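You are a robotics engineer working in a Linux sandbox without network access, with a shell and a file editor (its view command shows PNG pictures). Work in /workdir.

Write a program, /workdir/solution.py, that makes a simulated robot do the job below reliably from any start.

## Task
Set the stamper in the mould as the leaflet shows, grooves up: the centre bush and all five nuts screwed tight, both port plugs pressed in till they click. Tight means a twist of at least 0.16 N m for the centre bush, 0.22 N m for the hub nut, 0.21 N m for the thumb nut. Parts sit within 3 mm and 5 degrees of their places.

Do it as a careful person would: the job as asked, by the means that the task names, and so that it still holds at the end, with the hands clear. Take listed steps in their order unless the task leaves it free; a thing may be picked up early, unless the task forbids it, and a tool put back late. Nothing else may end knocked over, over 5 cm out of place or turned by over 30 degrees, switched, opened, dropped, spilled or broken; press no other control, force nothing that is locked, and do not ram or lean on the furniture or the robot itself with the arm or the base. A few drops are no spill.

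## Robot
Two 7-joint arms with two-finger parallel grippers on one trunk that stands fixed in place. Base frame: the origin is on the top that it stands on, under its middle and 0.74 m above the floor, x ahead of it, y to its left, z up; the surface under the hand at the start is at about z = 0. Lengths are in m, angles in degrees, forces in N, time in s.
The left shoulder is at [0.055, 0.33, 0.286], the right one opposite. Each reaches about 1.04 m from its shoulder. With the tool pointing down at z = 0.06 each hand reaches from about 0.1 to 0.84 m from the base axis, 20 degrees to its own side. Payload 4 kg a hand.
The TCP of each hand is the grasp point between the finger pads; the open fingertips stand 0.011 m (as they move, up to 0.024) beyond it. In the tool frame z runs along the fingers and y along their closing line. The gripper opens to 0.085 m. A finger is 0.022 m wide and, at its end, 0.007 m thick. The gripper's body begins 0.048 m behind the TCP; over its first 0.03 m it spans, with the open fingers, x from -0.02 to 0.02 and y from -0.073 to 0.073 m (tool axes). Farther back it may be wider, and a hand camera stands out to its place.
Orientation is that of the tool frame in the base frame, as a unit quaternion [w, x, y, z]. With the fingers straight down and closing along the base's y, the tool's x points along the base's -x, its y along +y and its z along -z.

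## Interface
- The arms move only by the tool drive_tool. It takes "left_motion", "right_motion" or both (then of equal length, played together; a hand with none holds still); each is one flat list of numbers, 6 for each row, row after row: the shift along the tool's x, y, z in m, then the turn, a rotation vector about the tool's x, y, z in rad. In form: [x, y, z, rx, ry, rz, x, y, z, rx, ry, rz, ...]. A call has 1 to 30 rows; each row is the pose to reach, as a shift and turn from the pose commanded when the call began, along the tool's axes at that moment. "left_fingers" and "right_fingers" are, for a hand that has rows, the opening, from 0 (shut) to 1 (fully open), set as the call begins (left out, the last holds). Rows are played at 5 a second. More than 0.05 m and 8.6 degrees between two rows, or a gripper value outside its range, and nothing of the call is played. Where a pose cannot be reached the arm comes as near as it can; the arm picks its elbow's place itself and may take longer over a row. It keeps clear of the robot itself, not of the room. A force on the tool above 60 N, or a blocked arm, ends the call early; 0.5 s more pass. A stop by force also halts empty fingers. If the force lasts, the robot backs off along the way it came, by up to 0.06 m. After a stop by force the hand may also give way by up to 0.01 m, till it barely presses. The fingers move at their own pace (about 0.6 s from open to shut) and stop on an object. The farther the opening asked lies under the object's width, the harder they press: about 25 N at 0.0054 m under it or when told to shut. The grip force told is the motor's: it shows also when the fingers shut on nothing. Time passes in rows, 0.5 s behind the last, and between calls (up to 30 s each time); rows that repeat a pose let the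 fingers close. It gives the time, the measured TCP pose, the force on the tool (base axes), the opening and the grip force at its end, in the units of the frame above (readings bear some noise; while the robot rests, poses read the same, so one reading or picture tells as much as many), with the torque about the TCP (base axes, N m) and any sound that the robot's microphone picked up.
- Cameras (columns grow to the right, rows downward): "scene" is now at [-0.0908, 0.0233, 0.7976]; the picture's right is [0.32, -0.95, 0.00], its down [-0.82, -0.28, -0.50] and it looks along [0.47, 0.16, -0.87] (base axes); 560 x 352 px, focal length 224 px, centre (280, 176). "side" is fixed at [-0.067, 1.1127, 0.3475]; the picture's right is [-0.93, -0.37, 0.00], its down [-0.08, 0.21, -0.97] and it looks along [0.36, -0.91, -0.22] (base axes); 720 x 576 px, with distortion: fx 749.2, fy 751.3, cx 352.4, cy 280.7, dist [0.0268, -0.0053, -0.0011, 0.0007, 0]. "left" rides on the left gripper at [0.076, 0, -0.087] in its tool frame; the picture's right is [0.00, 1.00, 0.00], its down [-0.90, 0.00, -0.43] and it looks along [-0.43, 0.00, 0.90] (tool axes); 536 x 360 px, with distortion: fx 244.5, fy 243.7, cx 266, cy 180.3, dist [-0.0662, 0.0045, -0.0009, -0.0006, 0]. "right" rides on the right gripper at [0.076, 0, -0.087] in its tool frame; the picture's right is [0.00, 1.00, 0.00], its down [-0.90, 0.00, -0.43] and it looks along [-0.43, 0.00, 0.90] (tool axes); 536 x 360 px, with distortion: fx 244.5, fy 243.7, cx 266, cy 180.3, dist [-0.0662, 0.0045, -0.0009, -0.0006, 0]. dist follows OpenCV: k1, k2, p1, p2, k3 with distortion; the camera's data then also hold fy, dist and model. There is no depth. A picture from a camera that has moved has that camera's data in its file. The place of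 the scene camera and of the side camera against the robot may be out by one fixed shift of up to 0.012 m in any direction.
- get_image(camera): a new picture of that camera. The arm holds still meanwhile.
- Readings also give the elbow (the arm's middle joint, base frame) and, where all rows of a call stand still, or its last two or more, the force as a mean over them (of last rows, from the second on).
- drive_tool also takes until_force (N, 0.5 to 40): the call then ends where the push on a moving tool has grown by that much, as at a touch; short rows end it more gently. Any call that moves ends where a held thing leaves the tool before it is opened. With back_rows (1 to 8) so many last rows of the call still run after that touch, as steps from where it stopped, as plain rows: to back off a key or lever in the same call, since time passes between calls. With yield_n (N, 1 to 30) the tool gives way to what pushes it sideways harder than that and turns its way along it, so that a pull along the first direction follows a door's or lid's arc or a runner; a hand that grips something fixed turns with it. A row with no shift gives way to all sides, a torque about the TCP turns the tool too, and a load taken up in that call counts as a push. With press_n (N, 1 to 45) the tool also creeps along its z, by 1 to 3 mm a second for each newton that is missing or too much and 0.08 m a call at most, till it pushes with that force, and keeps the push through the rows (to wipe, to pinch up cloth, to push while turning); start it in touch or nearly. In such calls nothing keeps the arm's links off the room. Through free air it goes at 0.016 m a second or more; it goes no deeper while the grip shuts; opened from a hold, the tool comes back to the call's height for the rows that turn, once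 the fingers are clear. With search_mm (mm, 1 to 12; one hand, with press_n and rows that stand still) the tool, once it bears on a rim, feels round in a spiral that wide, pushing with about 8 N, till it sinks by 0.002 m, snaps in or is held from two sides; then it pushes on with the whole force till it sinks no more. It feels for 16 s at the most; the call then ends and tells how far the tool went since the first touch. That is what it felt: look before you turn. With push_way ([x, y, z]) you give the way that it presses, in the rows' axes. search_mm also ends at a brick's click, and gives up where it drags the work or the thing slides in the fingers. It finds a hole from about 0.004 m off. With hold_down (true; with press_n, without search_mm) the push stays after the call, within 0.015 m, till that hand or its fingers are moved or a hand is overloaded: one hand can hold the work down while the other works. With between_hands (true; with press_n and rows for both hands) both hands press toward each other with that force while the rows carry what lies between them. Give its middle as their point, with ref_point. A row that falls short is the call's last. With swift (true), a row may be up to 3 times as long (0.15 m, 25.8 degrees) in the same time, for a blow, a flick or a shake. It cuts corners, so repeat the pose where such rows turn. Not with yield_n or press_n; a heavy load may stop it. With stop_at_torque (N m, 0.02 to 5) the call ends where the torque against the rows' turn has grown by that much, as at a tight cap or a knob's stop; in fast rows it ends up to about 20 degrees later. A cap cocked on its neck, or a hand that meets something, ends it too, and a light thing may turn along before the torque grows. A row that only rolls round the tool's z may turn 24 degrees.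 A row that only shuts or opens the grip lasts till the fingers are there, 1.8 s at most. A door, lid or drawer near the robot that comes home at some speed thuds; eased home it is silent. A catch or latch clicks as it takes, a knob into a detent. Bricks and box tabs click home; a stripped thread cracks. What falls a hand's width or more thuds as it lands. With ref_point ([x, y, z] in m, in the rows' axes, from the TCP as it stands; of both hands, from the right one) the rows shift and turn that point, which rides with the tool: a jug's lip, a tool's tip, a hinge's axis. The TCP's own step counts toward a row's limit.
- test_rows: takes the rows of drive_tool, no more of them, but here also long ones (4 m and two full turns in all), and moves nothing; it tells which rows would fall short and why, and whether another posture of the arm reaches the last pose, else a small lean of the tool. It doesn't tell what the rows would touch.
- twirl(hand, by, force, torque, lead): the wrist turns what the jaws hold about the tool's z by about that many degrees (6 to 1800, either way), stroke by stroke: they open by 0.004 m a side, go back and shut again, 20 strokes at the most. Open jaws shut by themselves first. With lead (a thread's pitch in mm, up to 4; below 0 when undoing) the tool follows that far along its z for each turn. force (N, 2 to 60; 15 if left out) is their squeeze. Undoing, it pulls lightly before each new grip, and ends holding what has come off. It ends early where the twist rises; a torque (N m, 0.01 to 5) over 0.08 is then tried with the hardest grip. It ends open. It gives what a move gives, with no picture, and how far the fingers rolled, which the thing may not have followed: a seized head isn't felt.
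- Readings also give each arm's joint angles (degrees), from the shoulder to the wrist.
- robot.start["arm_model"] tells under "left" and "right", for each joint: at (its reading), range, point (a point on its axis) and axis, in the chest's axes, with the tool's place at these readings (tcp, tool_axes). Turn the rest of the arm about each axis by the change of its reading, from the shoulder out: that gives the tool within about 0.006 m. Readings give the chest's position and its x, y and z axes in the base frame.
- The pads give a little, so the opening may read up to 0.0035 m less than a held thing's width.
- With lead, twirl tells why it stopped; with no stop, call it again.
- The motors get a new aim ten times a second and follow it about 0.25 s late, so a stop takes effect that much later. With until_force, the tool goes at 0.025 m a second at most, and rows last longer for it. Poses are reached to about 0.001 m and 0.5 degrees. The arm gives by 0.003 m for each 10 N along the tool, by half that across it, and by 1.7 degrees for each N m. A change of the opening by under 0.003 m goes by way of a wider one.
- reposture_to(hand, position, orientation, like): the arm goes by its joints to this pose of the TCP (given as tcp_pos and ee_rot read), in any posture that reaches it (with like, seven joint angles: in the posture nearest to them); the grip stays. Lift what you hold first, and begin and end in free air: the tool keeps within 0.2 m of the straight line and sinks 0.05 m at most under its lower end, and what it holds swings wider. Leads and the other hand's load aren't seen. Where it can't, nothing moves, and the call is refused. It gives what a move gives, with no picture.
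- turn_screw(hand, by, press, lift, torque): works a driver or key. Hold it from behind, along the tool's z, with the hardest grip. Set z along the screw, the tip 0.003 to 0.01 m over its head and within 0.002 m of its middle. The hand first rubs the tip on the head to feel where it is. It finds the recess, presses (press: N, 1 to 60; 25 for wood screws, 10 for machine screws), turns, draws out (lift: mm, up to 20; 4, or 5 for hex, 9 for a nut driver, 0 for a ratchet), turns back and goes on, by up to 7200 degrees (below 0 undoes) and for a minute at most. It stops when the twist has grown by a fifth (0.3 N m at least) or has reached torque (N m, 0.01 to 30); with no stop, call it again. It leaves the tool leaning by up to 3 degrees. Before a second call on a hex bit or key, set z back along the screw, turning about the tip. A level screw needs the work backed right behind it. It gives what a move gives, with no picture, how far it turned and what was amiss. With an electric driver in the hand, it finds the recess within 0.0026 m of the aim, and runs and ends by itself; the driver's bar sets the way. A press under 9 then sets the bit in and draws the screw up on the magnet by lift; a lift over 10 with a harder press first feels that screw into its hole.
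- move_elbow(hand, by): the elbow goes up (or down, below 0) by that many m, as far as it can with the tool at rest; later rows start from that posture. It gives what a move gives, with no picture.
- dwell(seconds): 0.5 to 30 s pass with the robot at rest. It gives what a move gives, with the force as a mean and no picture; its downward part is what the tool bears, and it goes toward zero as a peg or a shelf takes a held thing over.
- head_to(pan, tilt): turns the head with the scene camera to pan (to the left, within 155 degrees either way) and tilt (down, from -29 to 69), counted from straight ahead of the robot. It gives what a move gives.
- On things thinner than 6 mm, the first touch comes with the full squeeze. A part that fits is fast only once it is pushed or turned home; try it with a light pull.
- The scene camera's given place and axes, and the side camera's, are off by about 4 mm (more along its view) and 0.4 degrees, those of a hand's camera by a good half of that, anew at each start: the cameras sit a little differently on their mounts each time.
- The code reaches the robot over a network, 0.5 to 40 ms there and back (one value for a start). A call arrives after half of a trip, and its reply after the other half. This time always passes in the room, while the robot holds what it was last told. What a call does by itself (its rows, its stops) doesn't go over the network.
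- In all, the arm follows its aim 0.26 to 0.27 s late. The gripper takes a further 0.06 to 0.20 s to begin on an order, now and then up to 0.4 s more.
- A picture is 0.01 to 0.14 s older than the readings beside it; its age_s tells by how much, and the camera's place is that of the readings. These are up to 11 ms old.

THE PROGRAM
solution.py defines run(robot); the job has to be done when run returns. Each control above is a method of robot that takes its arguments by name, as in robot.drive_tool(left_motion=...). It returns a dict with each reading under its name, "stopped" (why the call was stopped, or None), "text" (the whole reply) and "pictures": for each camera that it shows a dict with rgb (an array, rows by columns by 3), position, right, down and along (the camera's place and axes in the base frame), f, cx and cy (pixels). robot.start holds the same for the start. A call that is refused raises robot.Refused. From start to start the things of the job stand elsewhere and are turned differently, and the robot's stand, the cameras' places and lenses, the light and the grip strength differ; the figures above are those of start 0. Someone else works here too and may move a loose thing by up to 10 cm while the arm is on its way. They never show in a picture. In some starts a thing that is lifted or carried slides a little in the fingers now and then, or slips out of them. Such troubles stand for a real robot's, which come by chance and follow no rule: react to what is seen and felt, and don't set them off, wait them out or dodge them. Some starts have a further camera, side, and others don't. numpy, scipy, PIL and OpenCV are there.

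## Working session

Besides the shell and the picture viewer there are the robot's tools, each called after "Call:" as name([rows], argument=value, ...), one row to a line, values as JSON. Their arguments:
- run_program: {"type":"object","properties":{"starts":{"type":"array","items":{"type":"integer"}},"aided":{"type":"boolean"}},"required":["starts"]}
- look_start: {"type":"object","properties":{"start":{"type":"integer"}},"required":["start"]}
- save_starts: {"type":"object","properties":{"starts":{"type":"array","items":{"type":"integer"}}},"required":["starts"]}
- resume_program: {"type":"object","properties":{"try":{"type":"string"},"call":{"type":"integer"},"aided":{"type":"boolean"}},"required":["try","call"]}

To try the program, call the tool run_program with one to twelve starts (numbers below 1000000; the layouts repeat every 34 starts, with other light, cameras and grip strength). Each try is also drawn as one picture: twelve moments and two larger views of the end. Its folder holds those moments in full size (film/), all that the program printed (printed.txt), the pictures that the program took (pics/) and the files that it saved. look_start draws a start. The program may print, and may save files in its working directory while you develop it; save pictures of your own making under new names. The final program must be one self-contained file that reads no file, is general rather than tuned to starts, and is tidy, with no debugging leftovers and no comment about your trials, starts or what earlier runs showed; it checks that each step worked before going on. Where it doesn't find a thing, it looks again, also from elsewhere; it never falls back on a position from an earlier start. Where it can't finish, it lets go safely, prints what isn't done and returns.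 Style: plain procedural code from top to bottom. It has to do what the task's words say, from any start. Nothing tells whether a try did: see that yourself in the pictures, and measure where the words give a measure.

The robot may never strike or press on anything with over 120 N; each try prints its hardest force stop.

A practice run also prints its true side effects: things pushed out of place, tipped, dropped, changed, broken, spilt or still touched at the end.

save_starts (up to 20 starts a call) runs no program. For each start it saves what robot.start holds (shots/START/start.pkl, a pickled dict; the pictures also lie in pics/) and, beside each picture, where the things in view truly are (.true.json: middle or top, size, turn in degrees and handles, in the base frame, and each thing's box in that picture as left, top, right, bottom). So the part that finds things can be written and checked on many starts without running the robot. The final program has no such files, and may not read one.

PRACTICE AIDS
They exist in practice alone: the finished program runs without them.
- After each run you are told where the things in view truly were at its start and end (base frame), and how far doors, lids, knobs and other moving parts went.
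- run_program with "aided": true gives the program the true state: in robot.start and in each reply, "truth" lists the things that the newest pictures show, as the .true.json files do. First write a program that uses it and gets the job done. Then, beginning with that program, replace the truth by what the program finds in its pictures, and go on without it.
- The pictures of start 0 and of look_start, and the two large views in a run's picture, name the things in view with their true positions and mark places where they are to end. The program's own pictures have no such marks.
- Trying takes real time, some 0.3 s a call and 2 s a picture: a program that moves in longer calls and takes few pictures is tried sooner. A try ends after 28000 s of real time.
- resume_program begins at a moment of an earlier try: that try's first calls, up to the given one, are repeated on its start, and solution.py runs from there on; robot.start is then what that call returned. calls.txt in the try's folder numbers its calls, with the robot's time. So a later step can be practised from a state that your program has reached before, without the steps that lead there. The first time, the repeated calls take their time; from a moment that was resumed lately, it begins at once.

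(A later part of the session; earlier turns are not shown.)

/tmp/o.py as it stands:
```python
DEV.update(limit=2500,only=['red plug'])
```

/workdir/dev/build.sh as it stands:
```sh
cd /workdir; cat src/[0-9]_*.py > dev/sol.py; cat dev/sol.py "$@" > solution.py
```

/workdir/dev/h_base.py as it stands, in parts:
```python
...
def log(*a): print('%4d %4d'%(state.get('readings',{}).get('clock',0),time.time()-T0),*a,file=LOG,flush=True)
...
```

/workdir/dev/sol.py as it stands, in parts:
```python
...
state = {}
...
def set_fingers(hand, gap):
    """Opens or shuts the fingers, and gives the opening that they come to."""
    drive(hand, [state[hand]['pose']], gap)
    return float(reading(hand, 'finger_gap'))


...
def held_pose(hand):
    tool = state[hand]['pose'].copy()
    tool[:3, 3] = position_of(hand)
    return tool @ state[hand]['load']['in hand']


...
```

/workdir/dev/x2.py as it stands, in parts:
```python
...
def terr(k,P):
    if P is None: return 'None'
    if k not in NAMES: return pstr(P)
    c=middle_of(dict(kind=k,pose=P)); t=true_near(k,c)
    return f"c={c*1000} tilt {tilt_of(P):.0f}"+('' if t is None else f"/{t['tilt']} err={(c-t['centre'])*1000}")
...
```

```bash
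cd /workdir; cat src/1_models.py | sed -n 1,110p; cat src/2_motion.py
```

```text
"""Sets a stamper in its mould, step by step as the leaflet shows.

Lengths are in m and angles in degrees. A pose is a 4 x 4 matrix in the base frame; a thing's own
frame has its origin in the middle of its foot and z up.
"""
import functools
import itertools

import cv2
import numpy as np
from scipy.spatial.transform import Rotation

MM = 0.001
HANDS = ('left', 'right')
SIDE = {'left': 1, 'right': -1}
OTHER = {'left': 'right', 'right': 'left'}

# The robot
UPPER_ARM, FOREARM, WRIST_TO_TCP = 0.421, 0.314, 0.3095
FULL_GAP, PAD_HALF_WIDTH, PAD_LENGTH = 0.085, 0.011, 0.0375
CAMERA_MOUNT = np.array([[0, -0.90266, -0.43035, 0.0756],
                         [1, 0, 0, 0],
                         [0, -0.43035, 0.90266, -0.0869],
                         [0, 0, 0, 1]])

# The mould and the two trays, in their own frames (mm)
PLATE_TOP, PLATEN_TOP, STUD_TOP, TRAY_TOP = 28, 58, 82, 26
WALL = 441  # behind the mould's middle
STUDS = [(82, 82), (-82, -82), (82, -82), (-82, 82)]
BOLTS = [(107, 45), (-107, -45), (107, -45), (-107, 45)]
PILLAR_HOLES = [(85, 135), (85, -135)]
PORTS = {'red': (-45, 135), 'blue': (-45, -135)}
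TRAY_SLOTS = {
    'sleeve tray': [('sleeve', x, 25, TRAY_TOP) for x in (-100, -50, 0, 50)]
                   + [('pin', -20, -25, 4), ('pillar', 100, -25, 8), ('pillar', 40, -25, 8)],
    'nut tray': [('thumb nut', x, 25, TRAY_TOP) for x in (100, 50, 0, -50)]}

# The parts (mm). profile: (radius, height) from foot to top; bore: radius of the hole along the
# axis; width: between the pads; zone: the heights between which the pads may lie; butt: the same two
# for fingers that come from the foot's side. levels: the foot's height in the mould where it meets the
# rim of its seat, where it is let go, and at home. thread: its lead, and the twist (N m) that is tight.
PLUG = dict(profile=[(4.3, 0), (4.3, 14), (11, 14), (11, 34)], bore=0, width=22, zone=(17, 34),
            levels=(28, 18, 14))
PARTS = {
    'bush': dict(profile=[(14.8, 0), (14.8, 30), (10.8, 30), (10.8, 54)], bore=4, colour='brass',
                 width=21.5, zone=(33, 54), butt=dict(width=29.5, zone=(0, 30)),
                 levels=(58, 33, 28), thread=(1.5, 0.16)),
    'stamper': dict(profile=[(100, 0), (100, 1), (18, 1), (18, 13)], bore=12, colour='steel',
                    width=36, zone=(3.5, 13), levels=(82, 58, 58)),
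    'hub nut': dict(profile=[(20, 0), (20, 14)], bore=12, colour='black',
                    width=40, zone=(3, 14), levels=(82, 76, 71), thread=(1.5, 0.22)),
    'pin': dict(profile=[(2, 0), (3.5, 3), (3.5, 73), (2, 76)], bore=0, colour='glint',
                width=7, zone=(50, 73), levels=(85, 41, 28)),
    'sleeve': dict(profile=[(9, 0), (9, 31)], bore=5, colour='black',
                   width=18, zone=(12, 31), levels=(82, 28, 28)),
    'ring': dict(profile=[(106, 0), (106, 12)], bore=88, colour='orange',
                 width=41.5, zone=(2.5, 12), levels=(82, 59, 59)),
    'thumb nut': dict(profile=[(8.5, 0), (8.5, 5), (14, 5), (14, 16)], bore=4.5, colour='brass',
                      width=27.5, zone=(3, 16), levels=(83, 79, 71), thread=(1.25, 0.21)),
    'pillar': dict(profile=[(6.5, 0), (6.5, 18), (11, 18), (11, 87), (8, 90)], bore=0, colour='gleam',
                   width=22, zone=(45, 86), levels=(28, 10, 10)),
    'red plug': dict(PLUG, colour='red'),
    'blue plug': dict(PLUG, colour='blue')}
RODS, WIDE = ('pin', 'pillar'), ('stamper', 'ring')
TWO_WAY = ('hub nut', 'pin', 'sleeve')  # both their ends are alike

# The leaflet's steps in their order: a part and its place in the mould
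STEPS = ([(kind, (0, 0)) for kind in ('bush', 'stamper', 'hub nut', 'pin')]
         + [('sleeve', stud) for stud in STUDS] + [('ring', (0, 0))]
         + [('thumb nut', stud) for stud in STUDS] + [('pillar', hole) for hole in PILLAR_HOLES]
         + [(f'{colour} plug', port) for colour, port in PORTS.items()])

# How well a thing must match a picture to be beyond doubt, to be believed, and to be worth a thought
CLEAR_MATCH, GOOD_MATCH, FAIR_MATCH = 0.7, 0.57, 0.35

# What the program knows as it goes: the robot, its last readings, both hands and the things found.
state = {}


# ---------------------------------------------------------------------------------------------
# Poses and shapes
# ---------------------------------------------------------------------------------------------

def shift(x=0.0, y=0.0, z=0.0):
    """A pure shift; arrays give a stack of poses."""
    x, y, z = np.broadcast_arrays(x, y, z)
    pose = np.tile(np.eye(4), x.shape + (1, 1))
    pose[..., 0, 3], pose[..., 1, 3], pose[..., 2, 3] = x, y, z
    return pose


def turn(axis, angle):
    """A pure turn about 'x', 'y' or 'z'; an array gives a stack of poses."""
    i, j = {'x': (1, 2), 'y': (2, 0), 'z': (0, 1)}[axis]
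    pose = np.tile(np.eye(4), np.shape(angle) + (1, 1))
    pose[..., i, i] = pose[..., j, j] = cos(angle)
    pose[..., j, i], pose[..., i, j] = sin(angle), -sin(angle)
    return pose


def sin(angle):
    return np.sin(np.radians(angle))


def cos(angle):
    return np.cos(np.radians(angle))


def angle_of(y, x):
    return np.degrees(np.arctan2(y, x))


# ---------------------------------------------------------------------------------------------
# What the arms can reach, and what is in their way
# ---------------------------------------------------------------------------------------------

MAP_CELL, MAP_CORNER, MAP_SHAPE = 0.002, np.array([-0.2, -1.1]), (1100, 600)


def relief(margins, *without, keep_out=True):
    """Height maps of the bench with all things known but those given, one for each margin around them.

    For moving they also hold the zones to keep out of; for seeing, the robot's own feet.
    """
    bodies = [placed(thing['pose'], piece) for thing in state['things']
              if thing['pose'] is not None and id(thing) not in map(id, without) for piece in pieces(thing['kind'])]
    if keep_out and state['mould']['pose'] is not None:
        # Behind the mat is the foot of the wall; beside it stand other benches.
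        around = [block((WALL, 900), (-1500, 1500), (0, 40))]
        around += [block((-400, 600), (side * 680, side * 1500), (0, 190)) for side in (1, -1)]
        bodies += [placed(state['mould']['pose'], piece) for piece in around]
    if not keep_out:
        bodies += [drum(*state[hand]['shoulder'][:2] / MM, 48, 0, 300) for hand in HANDS] + [drum(0, 0, 55, 0, 110)]
    heights = np.zeros(MAP_SHAPE, np.float32)
    for body in sorted(bodies, key=lambda points: points[:, 2].max()):
        corners = np.round((body[:, :2] - MAP_CORNER) / MAP_CELL).astype(np.int32)
        cv2.fillConvexPoly(heights, cv2.convexHull(corners), float(body[:, 2].max()))
    return [widened(heights, margin) for margin in margins]


def widened(heights, margin):
    return cv2.dilate(heights, cv2.getStructuringElement(cv2.MORPH_ELLIPSE, (2 * round(margin / MAP_CELL) + 1,) * 2))


def height_at(heights, points):
    cells = np.round((points[..., :2] - MAP_CORNER) / MAP_CELL).astype(int)
    return heights[cells[..., 1].clip(0, MAP_SHAPE[0] - 1), cells[..., 0].clip(0, MAP_SHAPE[1] - 1)]


def headroom(heights, poses, points):
    """For each pose, how far the lowest of the points that ride with it stays over the relief."""
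    points = placed(poses, points)
    return (points[..., 2] - height_at(heights, points)).min(-1)


def to_polar(hand, poses):
    """Poses as the wrist's distance and bearing from the shoulder, height, twist, lean and roll."""
    wrist = poses[..., :3, 3] - WRIST_TO_TCP * poses[..., :3, 2] - state[hand]['shoulder']
    bearing = angle_of(wrist[..., 1], wrist[..., 0])
    azimuth = angle_of(poses[..., 0, 1], -poses[..., 1, 1])
    return np.stack([length(wrist[..., :2]), bearing, poses[..., 2, 3], wrap(azimuth - bearing),
                     angle_of(poses[..., 2, 0], -poses[..., 2, 2]),
                     -np.degrees(np.arcsin(poses[..., 2, 1]))], -1)


def from_polar(hand, polar):
    distance, bearing, z, twist, lean, roll = np.moveaxis(np.asarray(polar, float), -1, 0)
    poses = attitude(bearing + twist, lean, roll)
    wrist = state[hand]['shoulder'][:2] + np.stack([distance * cos(bearing), distance * sin(bearing)], -1)
    poses[..., :2, 3] = wrist + WRIST_TO_TCP * poses[..., :2, 2]
    poses[..., 2, 3] = z
    return poses


def posture(hand, poses):
    """With the elbow up: how many degrees the joints keep from their ends, and the elbow's place."""
    along, across = poses[:, :3, 2], poses[:, :3, 0]
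    wrist = poses[:, :3, 3] - WRIST_TO_TCP * along - state[hand]['shoulder']
    out, up = unit(wrist * [1, 1, 0]), np.array([0, 0, 1.0])
    fold = (length(wrist) ** 2 - UPPER_ARM ** 2 - FOREARM ** 2) / (2 * UPPER_ARM * FOREARM)
    j4 = np.degrees(np.arccos(fold.clip(-1, 1)))
    j2 = (angle_of(length(wrist[:, :2]), wrist[:, 2])
          - angle_of(FOREARM * sin(j4), UPPER_ARM + FOREARM * cos(j4)))
    forearm = sin(j2 + j4)[:, None] * out + cos(j2 + j4)[:, None] * up
    sideways = np.cross(up, out)
    j5 = angle_of(dot(along, sideways), dot(along, np.cross(sideways, forearm)))
    j6 = np.degrees(np.arccos(dot(along, forearm).clip(-1, 1)))
    j7 = angle_of(dot(across, np.cross(along, forearm)), dot(across, forearm))
    _, bearing, _, twist, _, _ = to_polar(hand, poses).T
    slack = np.min([100 + SIDE[hand] * bearing, 144.7 - j4, j4 - 10, 100 - abs(j5), 113 - j6, j6 - 12,
                    160 - abs(j7), 170 - abs(twist)], 0)
    return slack, state[hand]['shoulder'] + UPPER_ARM * (sin(j2)[:, None] * out + cos(j2)[:, None] * up)


def distance_to_rod(points, start, end):
    way = np.subtract(end, start)
    share = (dot(points - start, way) / dot(way, way)).clip(0, 1)
    return length(points - start - share[..., None] * way)


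def clearances(hand, poses, points, elbows):
    """How far the points that ride with the tool keep, at each pose, from the robot itself, the wall and its sill."""
    margin = 0.1 * np.clip(-points[:, 2], 0, 0.15)  # only the fingertips may come close to the wall
    points = placed(poses, points)
    rods = [(state[h]['shoulder'] * [1, 1, 0], state[h]['shoulder'], 0.05) for h in HANDS]
    rods += [(state[hand]['shoulder'], elbows[:, None], 0.05),
             ((0, 0, 0), (0, 0, 0.05), 0.055), ((0, 0, 0.09), (0.07, 0, 0.09), 0.03),
             ((0, 0, 0.1), (-0.1, 0, 0.8), 0.03)]
    gaps = [np.min([distance_to_rod(points, a, b) - radius for a, b, radius in rods], 0)]
    if state['mould']['pose'] is not None:
        x, _, z = np.moveaxis(placed(inverse(state['mould']['pose']), points), -1, 0)
        gaps += [WALL * MM - margin - x, np.hypot(x - 0.58, z - 0.33) - 0.2]
    return np.min(gaps, -1)


def strain(hand, poses, gaps, maps):
    """How awkward each pose of the tool is: infinite where it cannot or must not be taken."""
    slack, elbows = posture(hand, poses)
    points = hand_points(gaps)
    cost = np.where((slack > 0) & (tilt_of(poses) > 85), np.interp(slack, [0, 3, 15], [8, 1, 0]), np.inf)
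    cost += ((180 - tilt_of(poses)) / 45) ** 4 + (to_polar(hand, poses)[:, 3] / 140) ** 4
    for heights, price, every in zip(maps[:1] + maps, (np.inf, np.inf, 3, 1), (7, 1, 3, 3)):
        able = np.isfinite(cost)
        cost[able] += np.where(headroom(heights, poses[able], points[::every]) > 0.0005, 0, price)
    able = np.isfinite(cost)
    if able.any():
        clearance = clearances(hand, poses[able], points[::3], elbows[able]).min(0)
        cost[able] += np.where(clearance > 0.003, 6 * np.maximum(0, 1 - clearance / 0.06) ** 2, np.inf)
    return cost


def effort(hand, poses, start=None):
    """A small cost for the way from the start (or from where the hand is) to each pose."""
    change = abs(to_polar(hand, poses) - to_polar(hand, state[hand]['pose'] if start is None else start))
    return change[..., 1] / 100 + change[..., 3] / 200


def row_marks(path):
    """How many full rows it takes to each pose of a path."""
    rows = np.maximum(length(np.diff(path[:, :3, 3], axis=0)) / 0.044, angle_between(path[:-1], path[1:]) / 8)
    return np.r_[0, np.cumsum(rows + 1e-6)]


def in_rows(path, pace):
    """Rows along a path of poses at that share of full speed, easing in and out."""
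    marks = row_marks(path) / pace
    shares = np.r_[0.5, np.ones(max(0, int(np.ceil(marks[-1] - 1.15)))), 0.5, 0.15]
    at = np.interp(np.cumsum(shares) / shares.sum() * marks[-1], marks, np.arange(len(path)))
    before = np.minimum(at.astype(int), len(path) - 2)
    return np.array([between(path[i], path[i + 1], t - i) for i, t in zip(before, at)])


def between(start, end, share):
    spin = Rotation.from_matrix(start[:3, :3].T @ end[:3, :3]).as_rotvec()
    pose = start @ nudge(np.r_[0, 0, 0, share * spin])
    pose[:3, 3] += share * (end[:3, 3] - start[:3, 3])
    return pose


def riders(gaps, load):
    """Points of the hand and of what it holds, in the tool frame."""
    points = hand_points(gaps)[::3]
    if load is None:
        return points
    body = np.vstack(pieces(load['kind']))
    body[:, 2] -= 0.2 * length(body[:, :2])  # a wide part may tip in the fingers
    return np.vstack([points, placed(load['in hand'], body)])


def routes(hand, start, goal, gaps, load, choosy=True):
    """Rows of the ways from start to goal that swing about the shoulder and pass over everything, shortest first.

    Those that leave the arm's easy reach or come near the robot or the wall are last or, if choosy, left out.
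    """
    points, leeway = riders(gaps, load), droop_of(load['kind']) + 0.006 if load else 0.015
    heights, = relief([0.014], load)
    first, last = to_polar(hand, start), to_polar(hand, goal)
    share = np.linspace(0, 1, 61)[:, None]
    bulge = np.minimum(1, 4 * np.minimum(share, 1 - share))[:, 0]
    found = []
    # Besides the direct way: to a set distance from the shoulder first, and only there turn, or turn and swing.
    for distance, later in ((None, []), (0.3, [3, 4, 5]), (0.42, [3, 4, 5]), (0.55, [3, 4, 5]), (0.45, [1, 3, 4, 5])):
        polar = first + (last - first) * share
        if distance:
            polar[:, later] = (first + (last - first) * (2 * share - 0.5).clip(0, 1))[:, later]
            polar[:, 0] += bulge * (distance - polar[:, 0])
        path = from_polar(hand, polar)
        needed, marks = path[:, 2, 3] + leeway - headroom(heights, path, points), row_marks(path)
        needed = np.where(abs(marks - marks[:, None]) < 0.8, needed, 0).max(1).clip(path[:, 2, 3])
        path[:, 2, 3] = np.minimum(np.maximum.accumulate(needed), np.maximum.accumulate(needed[::-1])[::-1])
        path = np.concatenate([[start], path, [goal]])
        slack, elbows = posture(hand, path)
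        room = clearances(hand, path, points, elbows)
        least, wanted = room.min(1), np.minimum(0.03, room[:, [0, -1]].min(1) - 0.004)
        easy = slack.min() >= min(-3, slack[0] - 1) and all(least >= wanted)
        if easy or not choosy and all(least[1:] >= np.minimum(0, wanted[1:])):
            found.append((in_rows(path, 0.4 if load else 1), easy + min(0, *least - wanted)))
    return [rows for rows, _ in sorted(found, key=lambda way: (-way[1], len(way[0])))]


# ---------------------------------------------------------------------------------------------
# Moving
# ---------------------------------------------------------------------------------------------

def reading(hand, name):
    return np.array(state['readings'][f'{hand}_{name}'], float)[()]


def position_of(hand):
    return reading(hand, 'tcp_pos') - state[hand]['bias']


def as_rows(hand, poses):
    """The rows that take a hand through the poses, from the pose commanded now."""
    steps = inverse(state[hand]['pose']) @ np.asarray(poses)
    return np.c_[steps[:, :3, 3], Rotation.from_matrix(steps[:, :3, :3]).as_rotvec()]


def motion(hand, rows):
    return {f'{hand}_motion': rows.round(6).ravel().tolist()}


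def camera_pose(picture):
    pose = shift(*picture['position'])
    pose[:3, :3] = np.column_stack([picture['right'], picture['down'], picture['along']])
    return pose


def tool_pose(picture):
    """The tool's pose, from the place of its camera."""
    pose = camera_pose(picture) @ inverse(CAMERA_MOUNT)
    pose[:3, :3] = Rotation.from_matrix(pose[:3, :3]).as_matrix()
    return pose


def take_over_pose(hand, doubt):
    """Takes the measured pose as the commanded one, which it is to within the doubt."""
    state[hand]['pose'] = tool_pose(state['robot'].get_image(camera=hand)['pictures'][hand])
    state[hand]['variance'] = doubt ** 2


def drive(hand, poses, gap=None, **options):
    """Plays the poses as rows. Gives why the call ended early, or None."""
    arm, poses = state[hand], np.asarray(poses)
    if gap is not None:
        options[f'{hand}_fingers'] = float(gap / FULL_GAP)
    for part in np.array_split(poses, -(-len(poses) // 30)):
        track = np.concatenate([[arm['pose']], part])
        reply = state['readings'] = state['robot'].drive_tool(**motion(hand, as_rows(hand, part)), **options)
        state['clicks'] += any(word in str(reply.get('heard')) for word in ('snap', 'click'))
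        stop = reply['stopped'] or ('out of reach' if 'out of reach' in reply['text'] else None)
        arm['pose'] = part[-1].copy()
        if stop and "row's line" in stop:
            arm['pose'][2, 3] = position_of(hand)[2] - 0.0003 * reading(hand, 'wrist_force')[2]
        elif stop or 'press_n' in options:
            take_over_pose(hand, 0.0003 if stop else 0.002)
            arm['pose'][2, 3] -= 0 if stop else 0.00035 * reading(hand, 'wrist_force')[2]
        else:
            # The tool rests scattered about the commanded pose, the more so the faster it came.
            steps = length(np.diff(track[:, :3, 3], axis=0))
            arm['variance'] += (0.0015 * steps.sum()) ** 2
            if steps.sum() > 0.003 and length(reading(hand, 'wrist_force')) < 5:
                scatter = 0.0005 if steps[-3:].max() < 0.0035 else 0.0013
                gain = arm['variance'] / (arm['variance'] + scatter ** 2)
                arm['pose'][:3, 3] += gain * (position_of(hand) - arm['pose'][:3, 3])
                arm['variance'] *= 1 - gain
        if stop:
            return stop
    return None


def glide(hand, goal, step=0.02, **options):
    """Goes straight to the goal in even rows."""
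    start = state[hand]['pose']
    count = int(max(length(goal[:3, 3] - start[:3, 3]) / step, angle_between(start, goal) / 6)) + 1
    return drive(hand, [between(start, goal, (i + 1) / count) for i in range(count)], **options)


def above(pose, by):
    return shift(z=by) @ pose


def downward(hand):
    return (-state[hand]['pose'][2, :3]).tolist()


def rise(hand, by, **options):
    return glide(hand, above(state[hand]['pose'], by), 0.012, **options)


def lower(hand, goal, step=0.012, **options):
    """Comes down on the goal from right above it, the last few millimetres slowly."""
    way = max(0, state[hand]['pose'][2, 3] - goal[2, 3])
    heights = np.r_[np.arange(0, min(way, 0.006), min(step, 0.002)), np.arange(0.006, way, step), way]
    return drive(hand, above(goal, heights[::-1]), **options)


def set_fingers(hand, gap):
    """Opens or shuts the fingers, and gives the opening that they come to."""
    drive(hand, [state[hand]['pose']], gap)
    return float(reading(hand, 'finger_gap'))


def holds(hand):
    part = state[hand]['load']
    return part is not None and abs(reading(hand, 'finger_gap') - part['gaps'][0]) < 0.004


def playable(hand, *legs):
    """Whether the robot says that it can take the hand along these legs from where it is."""
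    rows = as_rows(hand, [pose for leg in legs for pose in leg[::-max(3, -(-len(leg) // 12))][::-1]])
    # The test takes turns at face value: they have to run on past half a turn, and end before a full one.
    for i in range(1, len(rows)):
        onward = rows[i, 3:] - 2 * np.pi * unit(rows[i, 3:])
        if length(onward - rows[i - 1, 3:]) < length(rows[i, 3:] - rows[i - 1, 3:]):
            rows[i, 3:] = onward
    rows = rows[np.maximum.accumulate(length(rows[:, 3:])) < 5.2]
    try:
        reply = state['robot'].test_rows(**motion(hand, rows))
    except state['robot'].Refused:
        return False
    return f'{hand} hand would fall short' not in reply


def straighten(hand):
    """Brings the elbow, which wanders off to one side as the hand swings and turns, back over the arm."""
    arm = state[hand]
    _, elbows = posture(hand, arm['pose'][None])
    if abs(reading(hand, 'joint angles')[2]) < 40 and length(elbows[0] - reading(hand, 'elbow')) < 0.15:
        return
    room = headroom(relief([0.04], arm['load'])[0], arm['pose'], riders((0, FULL_GAP), arm['load']))
    if room < 0.05:
        rise(hand, min(0.05 - room, 0.12))
    _, bearing, _, twist, _, _ = -SIDE[hand] * to_polar(hand, arm['pose'])
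    try:
        state['readings'] = state['robot'].reposture_to(
            hand=hand, position=(arm['pose'][:3, 3] + arm['bias']).tolist(), like=[bearing, 25, 0, 90, 0, 65, twist],
            orientation=np.roll(Rotation.from_matrix(arm['pose'][:3, :3]).as_quat(), 1).tolist())
        take_over_pose(hand, 0.001)
    except state['robot'].Refused:
        pass


def travel(hand, goal, gap=None, then=()):
    """Takes the hand through the air to the goal, if it can go on from there along the legs in `then`."""
    arm = state[hand]
    straighten(hand)
    gaps = [reading(hand, 'finger_gap')] + [gap] * (gap is not None)
    for rows in routes(hand, arm['pose'], goal, gaps, arm['load']):
        if not state[OTHER[hand]]['parked']:
            park(OTHER[hand])
        if playable(hand, rows, *then):
            arm['parked'] = False
            return drive(hand, rows, gap) is None
        if then and playable(hand, rows):
            break
    return False


def unwind(hand):
    """Rolls the wrist back toward the middle of its range."""
    roll = -SIDE[hand] * reading(hand, 'joint angles')[6]
    if abs(roll) > 80:
        drive(hand, state[hand]['pose'] @ turn('z', np.sign(roll) * np.arange(20, abs(roll) - 40, 20)))


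def park(hand):
    """Swings an arm out to its own side, clear of the bench and of the other arm."""
    arm = state[hand]
    goal = from_polar(hand, [0.42, 100 * SIDE[hand], 0.25, 0, 0, 0])
    for attempt in range(5):
        straighten(hand)
        for rows in routes(hand, arm['pose'], goal, [reading(hand, 'finger_gap')], arm['load'], choosy=not attempt):
            if playable(hand, rows):
                arm['parked'] = drive(hand, rows) is None
                break
        if arm['parked']:
            return
        rise(hand, 0.04)
        unwind(hand)
        polar = to_polar(hand, arm['pose'])
        swing = 15 * (polar[0] < 0.5)  # stretched out, the arm would sweep into the wall
        polar[:2] += np.clip([0.42, 0] - polar[:2], [-0.06, -swing], [0.03, swing])
        glide(hand, from_polar(hand, polar), until_force=10)
    raise RuntimeError(f'the {hand} arm cannot be moved out of the way')


def go_to_best(hands, poses, cost, gaps, maps, over):
    """Takes one of the hands so far over the handiest of the poses. Gives that hand and pose, or None twice.

    An empty hand opens to the widest of the gaps on its way; if it finds no way, it sets out anew from its side.
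    """
    costs = cost + np.array([strain(hand, poses, gaps, maps) + effort(hand, poses) + 2 * state[hand]['parked']
                             for hand in hands])
    idle = [hand for hand, able in zip(hands, np.isfinite(costs).any(1))
            if able and not state[hand]['parked'] and not state[hand]['load']]
    for _ in range(12):
        which, best = np.unravel_index(np.argmin(costs), costs.shape)
        hand, pose = hands[which], poses[best]
        if np.isinf(costs[which, best]) or state[hand]['load'] and not holds(hand):
            break
        if travel(hand, above(pose, over), None if state[hand]['load'] else max(gaps), then=[[pose]]):
            return hand, pose
        costs[which] += 3 * (angle_between(poses, pose) < 35)
        costs[which, best] = np.inf
    if idle:
        park(idle[0])
        return go_to_best(hands, poses, cost, gaps, maps, over)
    return None, None
```

```bash
cd /workdir; cat > dev/x4.py <<'E'
# dev: pillar ends up low in the fingers, at the lift or (unseen) later
_rise4=rise
def rise(hand,by,**k):
    L=state[hand]['load']
    if L and L['kind']=='pillar' and by==0.03 and k.get('until_force')==20 and not L.get('slid') and L['tray']:
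        L['slid']=1; n=DEV['k']=DEV.get('k',RNG.integers(2))+1
        d=float(RNG.choice([.012,.02,.026,.03]) if n%2 else RNG.choice([.014,.022,.028])); log('FAKE SLIDE',d,'at lift' if n%2 else 'late')
        set_fingers(hand,L['gaps'][1]); _rise4(hand,d); set_fingers(hand,0)
        if n%2: return _rise4(hand,.0301-d,**k)
        L['blind']=1; return _rise4(hand,.03,**k)
    return _rise4(hand,by,**k)
_mg=measure_grip
def measure_grip(hand,slide,tip):
    L=state[hand]['load']
    if L.pop('blind',0): return
    a=L['in hand'].copy(); _mg(hand,slide,tip)
    log('  grip now',(L['in hand'][:3,3]-a[:3,3])*1000,terr(L['kind'],held_pose(hand)))
E
echo "DEV.update(limit=2500,only=['pillar'])" > /tmp/o.py; sh dev/build.sh dev/h_base.py dev/x2.py dev/x4.py /tmp/o.py; cat dev/F
```

```text
#!/usr/bin/env python3
# dev/F run: steps that failed, or took more than n attempts
import sys,subprocess,glob,os
n=int((sys.argv+[99])[2]); drops=0
for r in sorted(glob.glob(f'/workdir/runs/{sys.argv[1]}*')):
    t=subprocess.run(['/workdir/dev/B',os.path.basename(r),'0','99999','999'],capture_output=True,text=True).stdout; drops+=t.count('DROP')+t.count('SLIP')
    for s in t.split('\n==')[1:]:
        if 'FAILED' in s or 'REFUSED' in s or s.count('\n')>n: print(r.split('start')[1],'\n'.join(l[:230] for l in s.split('\n')[:12]))
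    if 'Traceback' in open(r+'/log.txt').read(): print(r,'TRACEBACK')
print(drops,'drops')
```

Call:
run_program(starts=[146,147,136,123,149,138], aided=true)

```text
start 146: the program ran to its end; ended at 323 s after 173 calls; force stops 0; side effects: none; picture: runs/037_start146/film.png
truly, at the start (base frame, m): guide pillar middle [0.235, 0.197, 0.053], turned 65.0 degrees; guide pillar middle [0.21, 0.142, 0.053], turned 65.0 degrees; nickel stamper middle [0.484, 0.178, 0.051], turned 94.0 degrees; centre pin middle [0.184, 0.088, 0.042], turned 65.0 degrees; clamp ring middle [0.438, -0.478, 0.031], turned -88.0 degrees; spacer sleeve middle [0.169, 0.173, 0.042], turned 65.0 degrees; spacer sleeve middle [0.148, 0.127, 0.042], turned 65.0 degrees; spacer sleeve middle [0.126, 0.082, 0.042], turned 65.0 degrees; spacer sleeve middle [0.105, 0.037, 0.042], turned 65.0 degrees; centre bush middle [0.157, 0.024, 0.053], turned 65.0 degrees; hub nut middle [0.281, -0.44, 0.033], turned 90.0 degrees; thumb nut middle [0.229, -0.39, 0.034], turned 90.0 degrees; thumb nut middle [0.229, -0.44, 0.034], turned 90.0 degrees; thumb nut middle [0.229, -0.49, 0.034], turned 90.0 degrees; thumb nut middle [0.229, -0.54, 0.034], turned 90.0 degrees; red port plug middle [0.307, -0.643, 0.017], turned 117.0 degrees
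truly, at the end (base frame, m): guide pillar middle [0.444, -0.034, 0.055], turned 87.0 degrees; guide pillar middle [0.444, -0.304, 0.055], turned -5.0 degrees; nickel stamper middle [0.484, 0.178, 0.051], turned 94.0 degrees; centre pin middle [0.184, 0.088, 0.042], turned 65.0 degrees; clamp ring middle [0.438, -0.478, 0.031], turned -88.0 degrees; spacer sleeve middle [0.169, 0.173, 0.042], turned 65.0 degrees; spacer sleeve middle [0.148, 0.127, 0.042], turned 65.0 degrees; spacer sleeve middle [0.126, 0.082, 0.042], turned 65.0 degrees; spacer sleeve middle [0.105, 0.037, 0.042], turned 65.0 degrees; centre bush middle [0.157, 0.024, 0.053], turned 65.0 degrees; hub nut middle [0.281, -0.44, 0.033], turned 90.0 degrees; thumb nut middle [0.229, -0.39, 0.034], turned 90.0 degrees; thumb nut middle [0.229, -0.44, 0.034], turned 90.0 degrees; thumb nut middle [0.229, -0.49, 0.034], turned 90.0 degrees; thumb nut middle [0.229, -0.54, 0.034], turned 90.0 degrees; red port plug middle [0.307, -0.643, 0.017], turned 117.0 degrees
The stamper is set.

start 147: the program ran to its end; ended at 309 s after 165 calls; force stops 0; side effects: none; picture: runs/037_start147/film.png
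truly, at the start (base frame, m): guide pillar middle [0.24, 0.207, 0.053], turned 65.0 degrees; guide pillar middle [0.214, 0.153, 0.053], turned 65.0 degrees; nickel stamper middle [0.455, 0.136, 0.051], turned 87.0 degrees; centre pin middle [0.188, 0.099, 0.042], turned 65.0 degrees; clamp ring middle [0.449, -0.48, 0.031], turned -90.0 degrees; spacer sleeve middle [0.173, 0.183, 0.042], turned 65.0 degrees; spacer sleeve middle [0.151, 0.138, 0.042], turned 65.0 degrees; spacer sleeve middle [0.13, 0.093, 0.042], turned 65.0 degrees; spacer sleeve middle [0.108, 0.048, 0.042], turned 65.0 degrees; centre bush middle [0.19, 0.235, 0.053], turned -72.0 degrees; hub nut middle [0.292, -0.463, 0.033], turned 93.0 degrees; thumb nut middle [0.237, -0.416, 0.034], turned 93.0 degrees; thumb nut middle [0.24, -0.466, 0.034], turned 93.0 degrees; thumb nut middle [0.242, -0.516, 0.034], turned 93.0 degrees; thumb nut middle [0.245, -0.566, 0.034], turned 93.0 degrees; red port plug middle [0.169, -0.339, 0.017], turned -154.0 degrees
truly, at the end (base frame, m): guide pillar middle [0.444, -0.035, 0.055], turned 64.0 degrees; guide pillar middle [0.444, -0.305, 0.055], turned 164.0 degrees; nickel stamper middle [0.455, 0.136, 0.051], turned 87.0 degrees; centre pin middle [0.189, 0.099, 0.042], turned 65.0 degrees; clamp ring middle [0.449, -0.48, 0.031], turned -90.0 degrees; spacer sleeve middle [0.174, 0.184, 0.042], turned 65.0 degrees; spacer sleeve middle [0.152, 0.139, 0.042], turned 65.0 degrees; spacer sleeve middle [0.131, 0.094, 0.042], turned 65.0 degrees; spacer sleeve middle [0.11, 0.048, 0.042], turned 65.0 degrees; centre bush middle [0.191, 0.236, 0.053], turned -72.0 degrees; hub nut middle [0.292, -0.463, 0.033], turned 93.0 degrees; thumb nut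 middle [0.237, -0.416, 0.034], turned 93.0 degrees; thumb nut middle [0.24, -0.466, 0.034], turned 93.0 degrees; thumb nut middle [0.242, -0.516, 0.034], turned 93.0 degrees; thumb nut middle [0.245, -0.566, 0.034], turned 93.0 degrees; red port plug middle [0.169, -0.339, 0.017], turned -154.0 degrees
The stamper is set.

start 136: the program ran to its end; ended at 207 s after 118 calls; force stops 0; side effects: none; picture: runs/037_start136/film.png
truly, at the start (base frame, m): guide pillar middle [0.235, 0.635, 0.053], turned 78.0 degrees; guide pillar middle [0.222, 0.576, 0.053], turned 78.0 degrees; nickel stamper middle [0.434, 0.537, 0.051], turned 85.0 degrees; centre pin middle [0.209, 0.518, 0.042], turned 78.0 degrees; clamp ring middle [0.446, -0.091, 0.031], turned -90.0 degrees; spacer sleeve middle [0.175, 0.597, 0.042], turned 78.0 degrees; spacer sleeve middle [0.164, 0.548, 0.042], turned 78.0 degrees; spacer sleeve middle [0.153, 0.499, 0.042], turned 78.0 degrees; spacer sleeve middle [0.143, 0.45, 0.042], turned 78.0 degrees; centre bush middle [0.189, 0.428, 0.053], turned 146.0 degrees; hub nut middle [0.296, -0.082, 0.033], turned -120.0 degrees; thumb nut middle [0.241, -0.005, 0.034], turned 91.0 degrees; thumb nut middle [0.241, -0.055, 0.034], turned 91.0 degrees; thumb nut middle [0.242, -0.105, 0.034], turned 91.0 degrees; thumb nut middle [0.242, -0.155, 0.034], turned 91.0 degrees; red port plug middle [0.326, -0.236, 0.028], turned 31.0 degrees
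truly, at the end (base frame, m): guide pillar middle [0.444, 0.365, 0.055], turned 13.0 degrees; guide pillar middle [0.444, 0.095, 0.055], turned -11.0 degrees; nickel stamper middle [0.434, 0.537, 0.051], turned 85.0 degrees; centre pin middle [0.209, 0.518, 0.042], turned 78.0 degrees; clamp ring middle [0.446, -0.091, 0.031], turned -90.0 degrees; spacer sleeve middle [0.175, 0.597, 0.042], turned 78.0 degrees; spacer sleeve middle [0.164, 0.548, 0.042], turned 78.0 degrees; spacer sleeve middle [0.153, 0.499, 0.042], turned 78.0 degrees; spacer sleeve middle [0.143, 0.45, 0.042], turned 78.0 degrees; centre bush middle [0.189, 0.428, 0.053], turned 146.0 degrees; hub nut middle [0.296, -0.082, 0.033], turned -120.0 degrees; thumb nut middle [0.241, -0.005, 0.034], turned 91.0 degrees; thumb nut middle [0.241, -0.055, 0.034], turned 91.0 degrees; thumb nut middle [0.242, -0.105, 0.034], turned 91.0 degrees; thumb nut middle [0.242, -0.155, 0.034], turned 91.0 degrees; red port plug middle [0.326, -0.236, 0.028], turned 31.0 degrees
The stamper is set.

start 123: the program ran to its end; ended at 224 s after 128 calls; force stops 0; side effects: none; picture: runs/037_start123/film.png
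truly, at the start (base frame, m): guide pillar middle [0.172, 0.238, 0.053], turned 104.0 degrees; guide pillar middle [0.186, 0.18, 0.053], turned 104.0 degrees; nickel stamper middle [0.447, 0.191, 0.051], turned 110.0 degrees; centre pin middle [0.201, 0.122, 0.042], turned 104.0 degrees; clamp ring middle [0.455, -0.528, 0.031], turned -94.0 degrees; spacer sleeve middle [0.135, 0.178, 0.042], turned 104.0 degrees; spacer sleeve middle [0.147, 0.129, 0.042], turned 104.0 degrees; spacer sleeve middle [0.159, 0.081, 0.042], turned 104.0 degrees; spacer sleeve middle [0.171, 0.032, 0.042], turned 104.0 degrees; centre bush middle [0.219, 0.054, 0.053], turned 104.0 degrees; hub nut middle [0.281, -0.44, 0.033], turned 90.0 degrees; thumb nut middle [0.229, -0.39, 0.034], turned 90.0 degrees; thumb nut middle [0.229, -0.44, 0.034], turned 90.0 degrees; thumb nut middle [0.229, -0.49, 0.034], turned 90.0 degrees; thumb nut middle [0.229, -0.54, 0.034], turned 90.0 degrees; red port plug middle [0.181, -0.393, 0.017], turned -127.0 degrees
truly, at the end (base frame, m): guide pillar middle [0.444, -0.034, 0.055], turned 104.0 degrees; guide pillar middle [0.444, -0.304, 0.055], turned -145.0 degrees; nickel stamper middle [0.447, 0.191, 0.051], turned 110.0 degrees; centre pin middle [0.201, 0.122, 0.042], turned 104.0 degrees; clamp ring middle [0.455, -0.528, 0.031], turned -94.0 degrees; spacer sleeve middle [0.135, 0.178, 0.042], turned 104.0 degrees; spacer sleeve middle [0.147, 0.129, 0.042], turned 104.0 degrees; spacer sleeve middle [0.159, 0.081, 0.042], turned 104.0 degrees; spacer sleeve middle [0.171, 0.032, 0.042], turned 104.0 degrees; centre bush middle [0.219, 0.054, 0.053], turned 104.0 degrees; hub nut middle [0.281, -0.44, 0.033], turned 90.0 degrees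; thumb nut middle [0.229, -0.39, 0.034], turned 90.0 degrees; thumb nut middle [0.229, -0.44, 0.034], turned 90.0 degrees; thumb nut middle [0.229, -0.49, 0.034], turned 90.0 degrees; thumb nut middle [0.229, -0.54, 0.034], turned 90.0 degrees; red port plug middle [0.181, -0.393, 0.017], turned -127.0 degrees
The stamper is set.

start 149: the program ran to its end; ended at 278 s after 160 calls; force stops 0; side effects: none; picture: runs/037_start149/film.png
truly, at the start (base frame, m): guide pillar middle [0.241, 0.266, 0.053], turned 80.0 degrees; guide pillar middle [0.231, 0.207, 0.053], turned 80.0 degrees; nickel stamper middle [0.481, 0.181, 0.051], turned 95.0 degrees; centre pin middle [0.221, 0.148, 0.042], turned 80.0 degrees; clamp ring middle [0.452, -0.474, 0.031], turned -91.0 degrees; spacer sleeve middle [0.184, 0.226, 0.042], turned 80.0 degrees; spacer sleeve middle [0.175, 0.176, 0.042], turned 80.0 degrees; spacer sleeve middle [0.166, 0.127, 0.042], turned 80.0 degrees; spacer sleeve middle [0.158, 0.078, 0.042], turned 80.0 degrees; centre bush middle [0.2, 0.278, 0.053], turned -12.0 degrees; hub nut middle [0.3, -0.496, 0.033], turned 90.0 degrees; thumb nut middle [0.248, -0.446, 0.034], turned 90.0 degrees; thumb nut middle [0.248, -0.496, 0.034], turned 90.0 degrees; thumb nut middle [0.248, -0.546, 0.034], turned 90.0 degrees; thumb nut middle [0.248, -0.596, 0.034], turned 90.0 degrees; red port plug middle [0.162, -0.584, 0.017], turned 129.0 degrees
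truly, at the end (base frame, m): guide pillar middle [0.444, -0.035, 0.055], turned 50.0 degrees; guide pillar middle [0.444, -0.305, 0.055], turned 9.0 degrees; nickel stamper middle [0.481, 0.181, 0.051], turned 95.0 degrees; centre pin middle [0.222, 0.149, 0.042], turned 80.0 degrees; clamp ring middle [0.452, -0.474, 0.031], turned -91.0 degrees; spacer sleeve middle [0.184, 0.227, 0.042], turned 80.0 degrees; spacer sleeve middle [0.176, 0.177, 0.042], turned 80.0 degrees; spacer sleeve middle [0.167, 0.128, 0.042], turned 80.0 degrees; spacer sleeve middle [0.159, 0.079, 0.042], turned 80.0 degrees; centre bush middle [0.2, 0.279, 0.053], turned -12.0 degrees; hub nut middle [0.3, -0.496, 0.033], turned 90.0 degrees; thumb nut middle [0.248, -0.446, 0.034], turned 90.0 degrees; thumb nut middle [0.248, -0.496, 0.034], turned 90.0 degrees; thumb nut middle [0.248, -0.546, 0.034], turned 90.0 degrees; thumb nut middle [0.248, -0.596, 0.034], turned 90.0 degrees; red port plug middle [0.162, -0.584, 0.017], turned 129.0 degrees
The stamper is set.

start 138: the program ran to its end; ended at 217 s after 124 calls; force stops 0; side effects: none; picture: runs/037_start138/film.png
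truly, at the start (base frame, m): guide pillar middle [0.202, 0.264, 0.053], turned 112.0 degrees; guide pillar middle [0.224, 0.208, 0.053], turned 112.0 degrees; nickel stamper middle [0.484, 0.18, 0.051], turned 86.0 degrees; centre pin middle [0.246, 0.152, 0.042], turned 112.0 degrees; clamp ring middle [0.476, -0.513, 0.031], turned -89.0 degrees; spacer sleeve middle [0.173, 0.199, 0.042], turned 112.0 degrees; spacer sleeve middle [0.192, 0.152, 0.042], turned 112.0 degrees; spacer sleeve middle [0.21, 0.106, 0.042], turned 112.0 degrees; spacer sleeve middle [0.229, 0.059, 0.042], turned 112.0 degrees; centre bush middle [0.273, 0.088, 0.053], turned 112.0 degrees; hub nut middle [0.292, -0.436, 0.033], turned 91.0 degrees; thumb nut middle [0.239, -0.387, 0.034], turned 91.0 degrees; thumb nut middle [0.24, -0.437, 0.034], turned 91.0 degrees; thumb nut middle [0.241, -0.487, 0.034], turned 91.0 degrees; thumb nut middle [0.242, -0.537, 0.034], turned 91.0 degrees; red port plug middle [0.414, -0.345, 0.017], turned -42.0 degrees
truly, at the end (base frame, m): guide pillar middle [0.444, -0.034, 0.055], turned 72.0 degrees; guide pillar middle [0.444, -0.304, 0.055], turned 41.0 degrees; nickel stamper middle [0.484, 0.18, 0.051], turned 86.0 degrees; centre pin middle [0.246, 0.152, 0.042], turned 112.0 degrees; clamp ring middle [0.476, -0.513, 0.031], turned -89.0 degrees; spacer sleeve middle [0.173, 0.199, 0.042], turned 112.0 degrees; spacer sleeve middle [0.192, 0.152, 0.042], turned 112.0 degrees; spacer sleeve middle [0.21, 0.106, 0.042], turned 112.0 degrees; spacer sleeve middle [0.229, 0.059, 0.042], turned 112.0 degrees; centre bush middle [0.273, 0.088, 0.053], turned 112.0 degrees; hub nut middle [0.292, -0.436, 0.033], turned 91.0 degrees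; thumb nut middle [0.239, -0.387, 0.034], turned 91.0 degrees; thumb nut middle [0.24, -0.437, 0.034], turned 91.0 degrees; thumb nut middle [0.241, -0.487, 0.034], turned 91.0 degrees; thumb nut middle [0.242, -0.537, 0.034], turned 91.0 degrees; red port plug middle [0.414, -0.345, 0.017], turned -42.0 degrees
The stamper is set.
```

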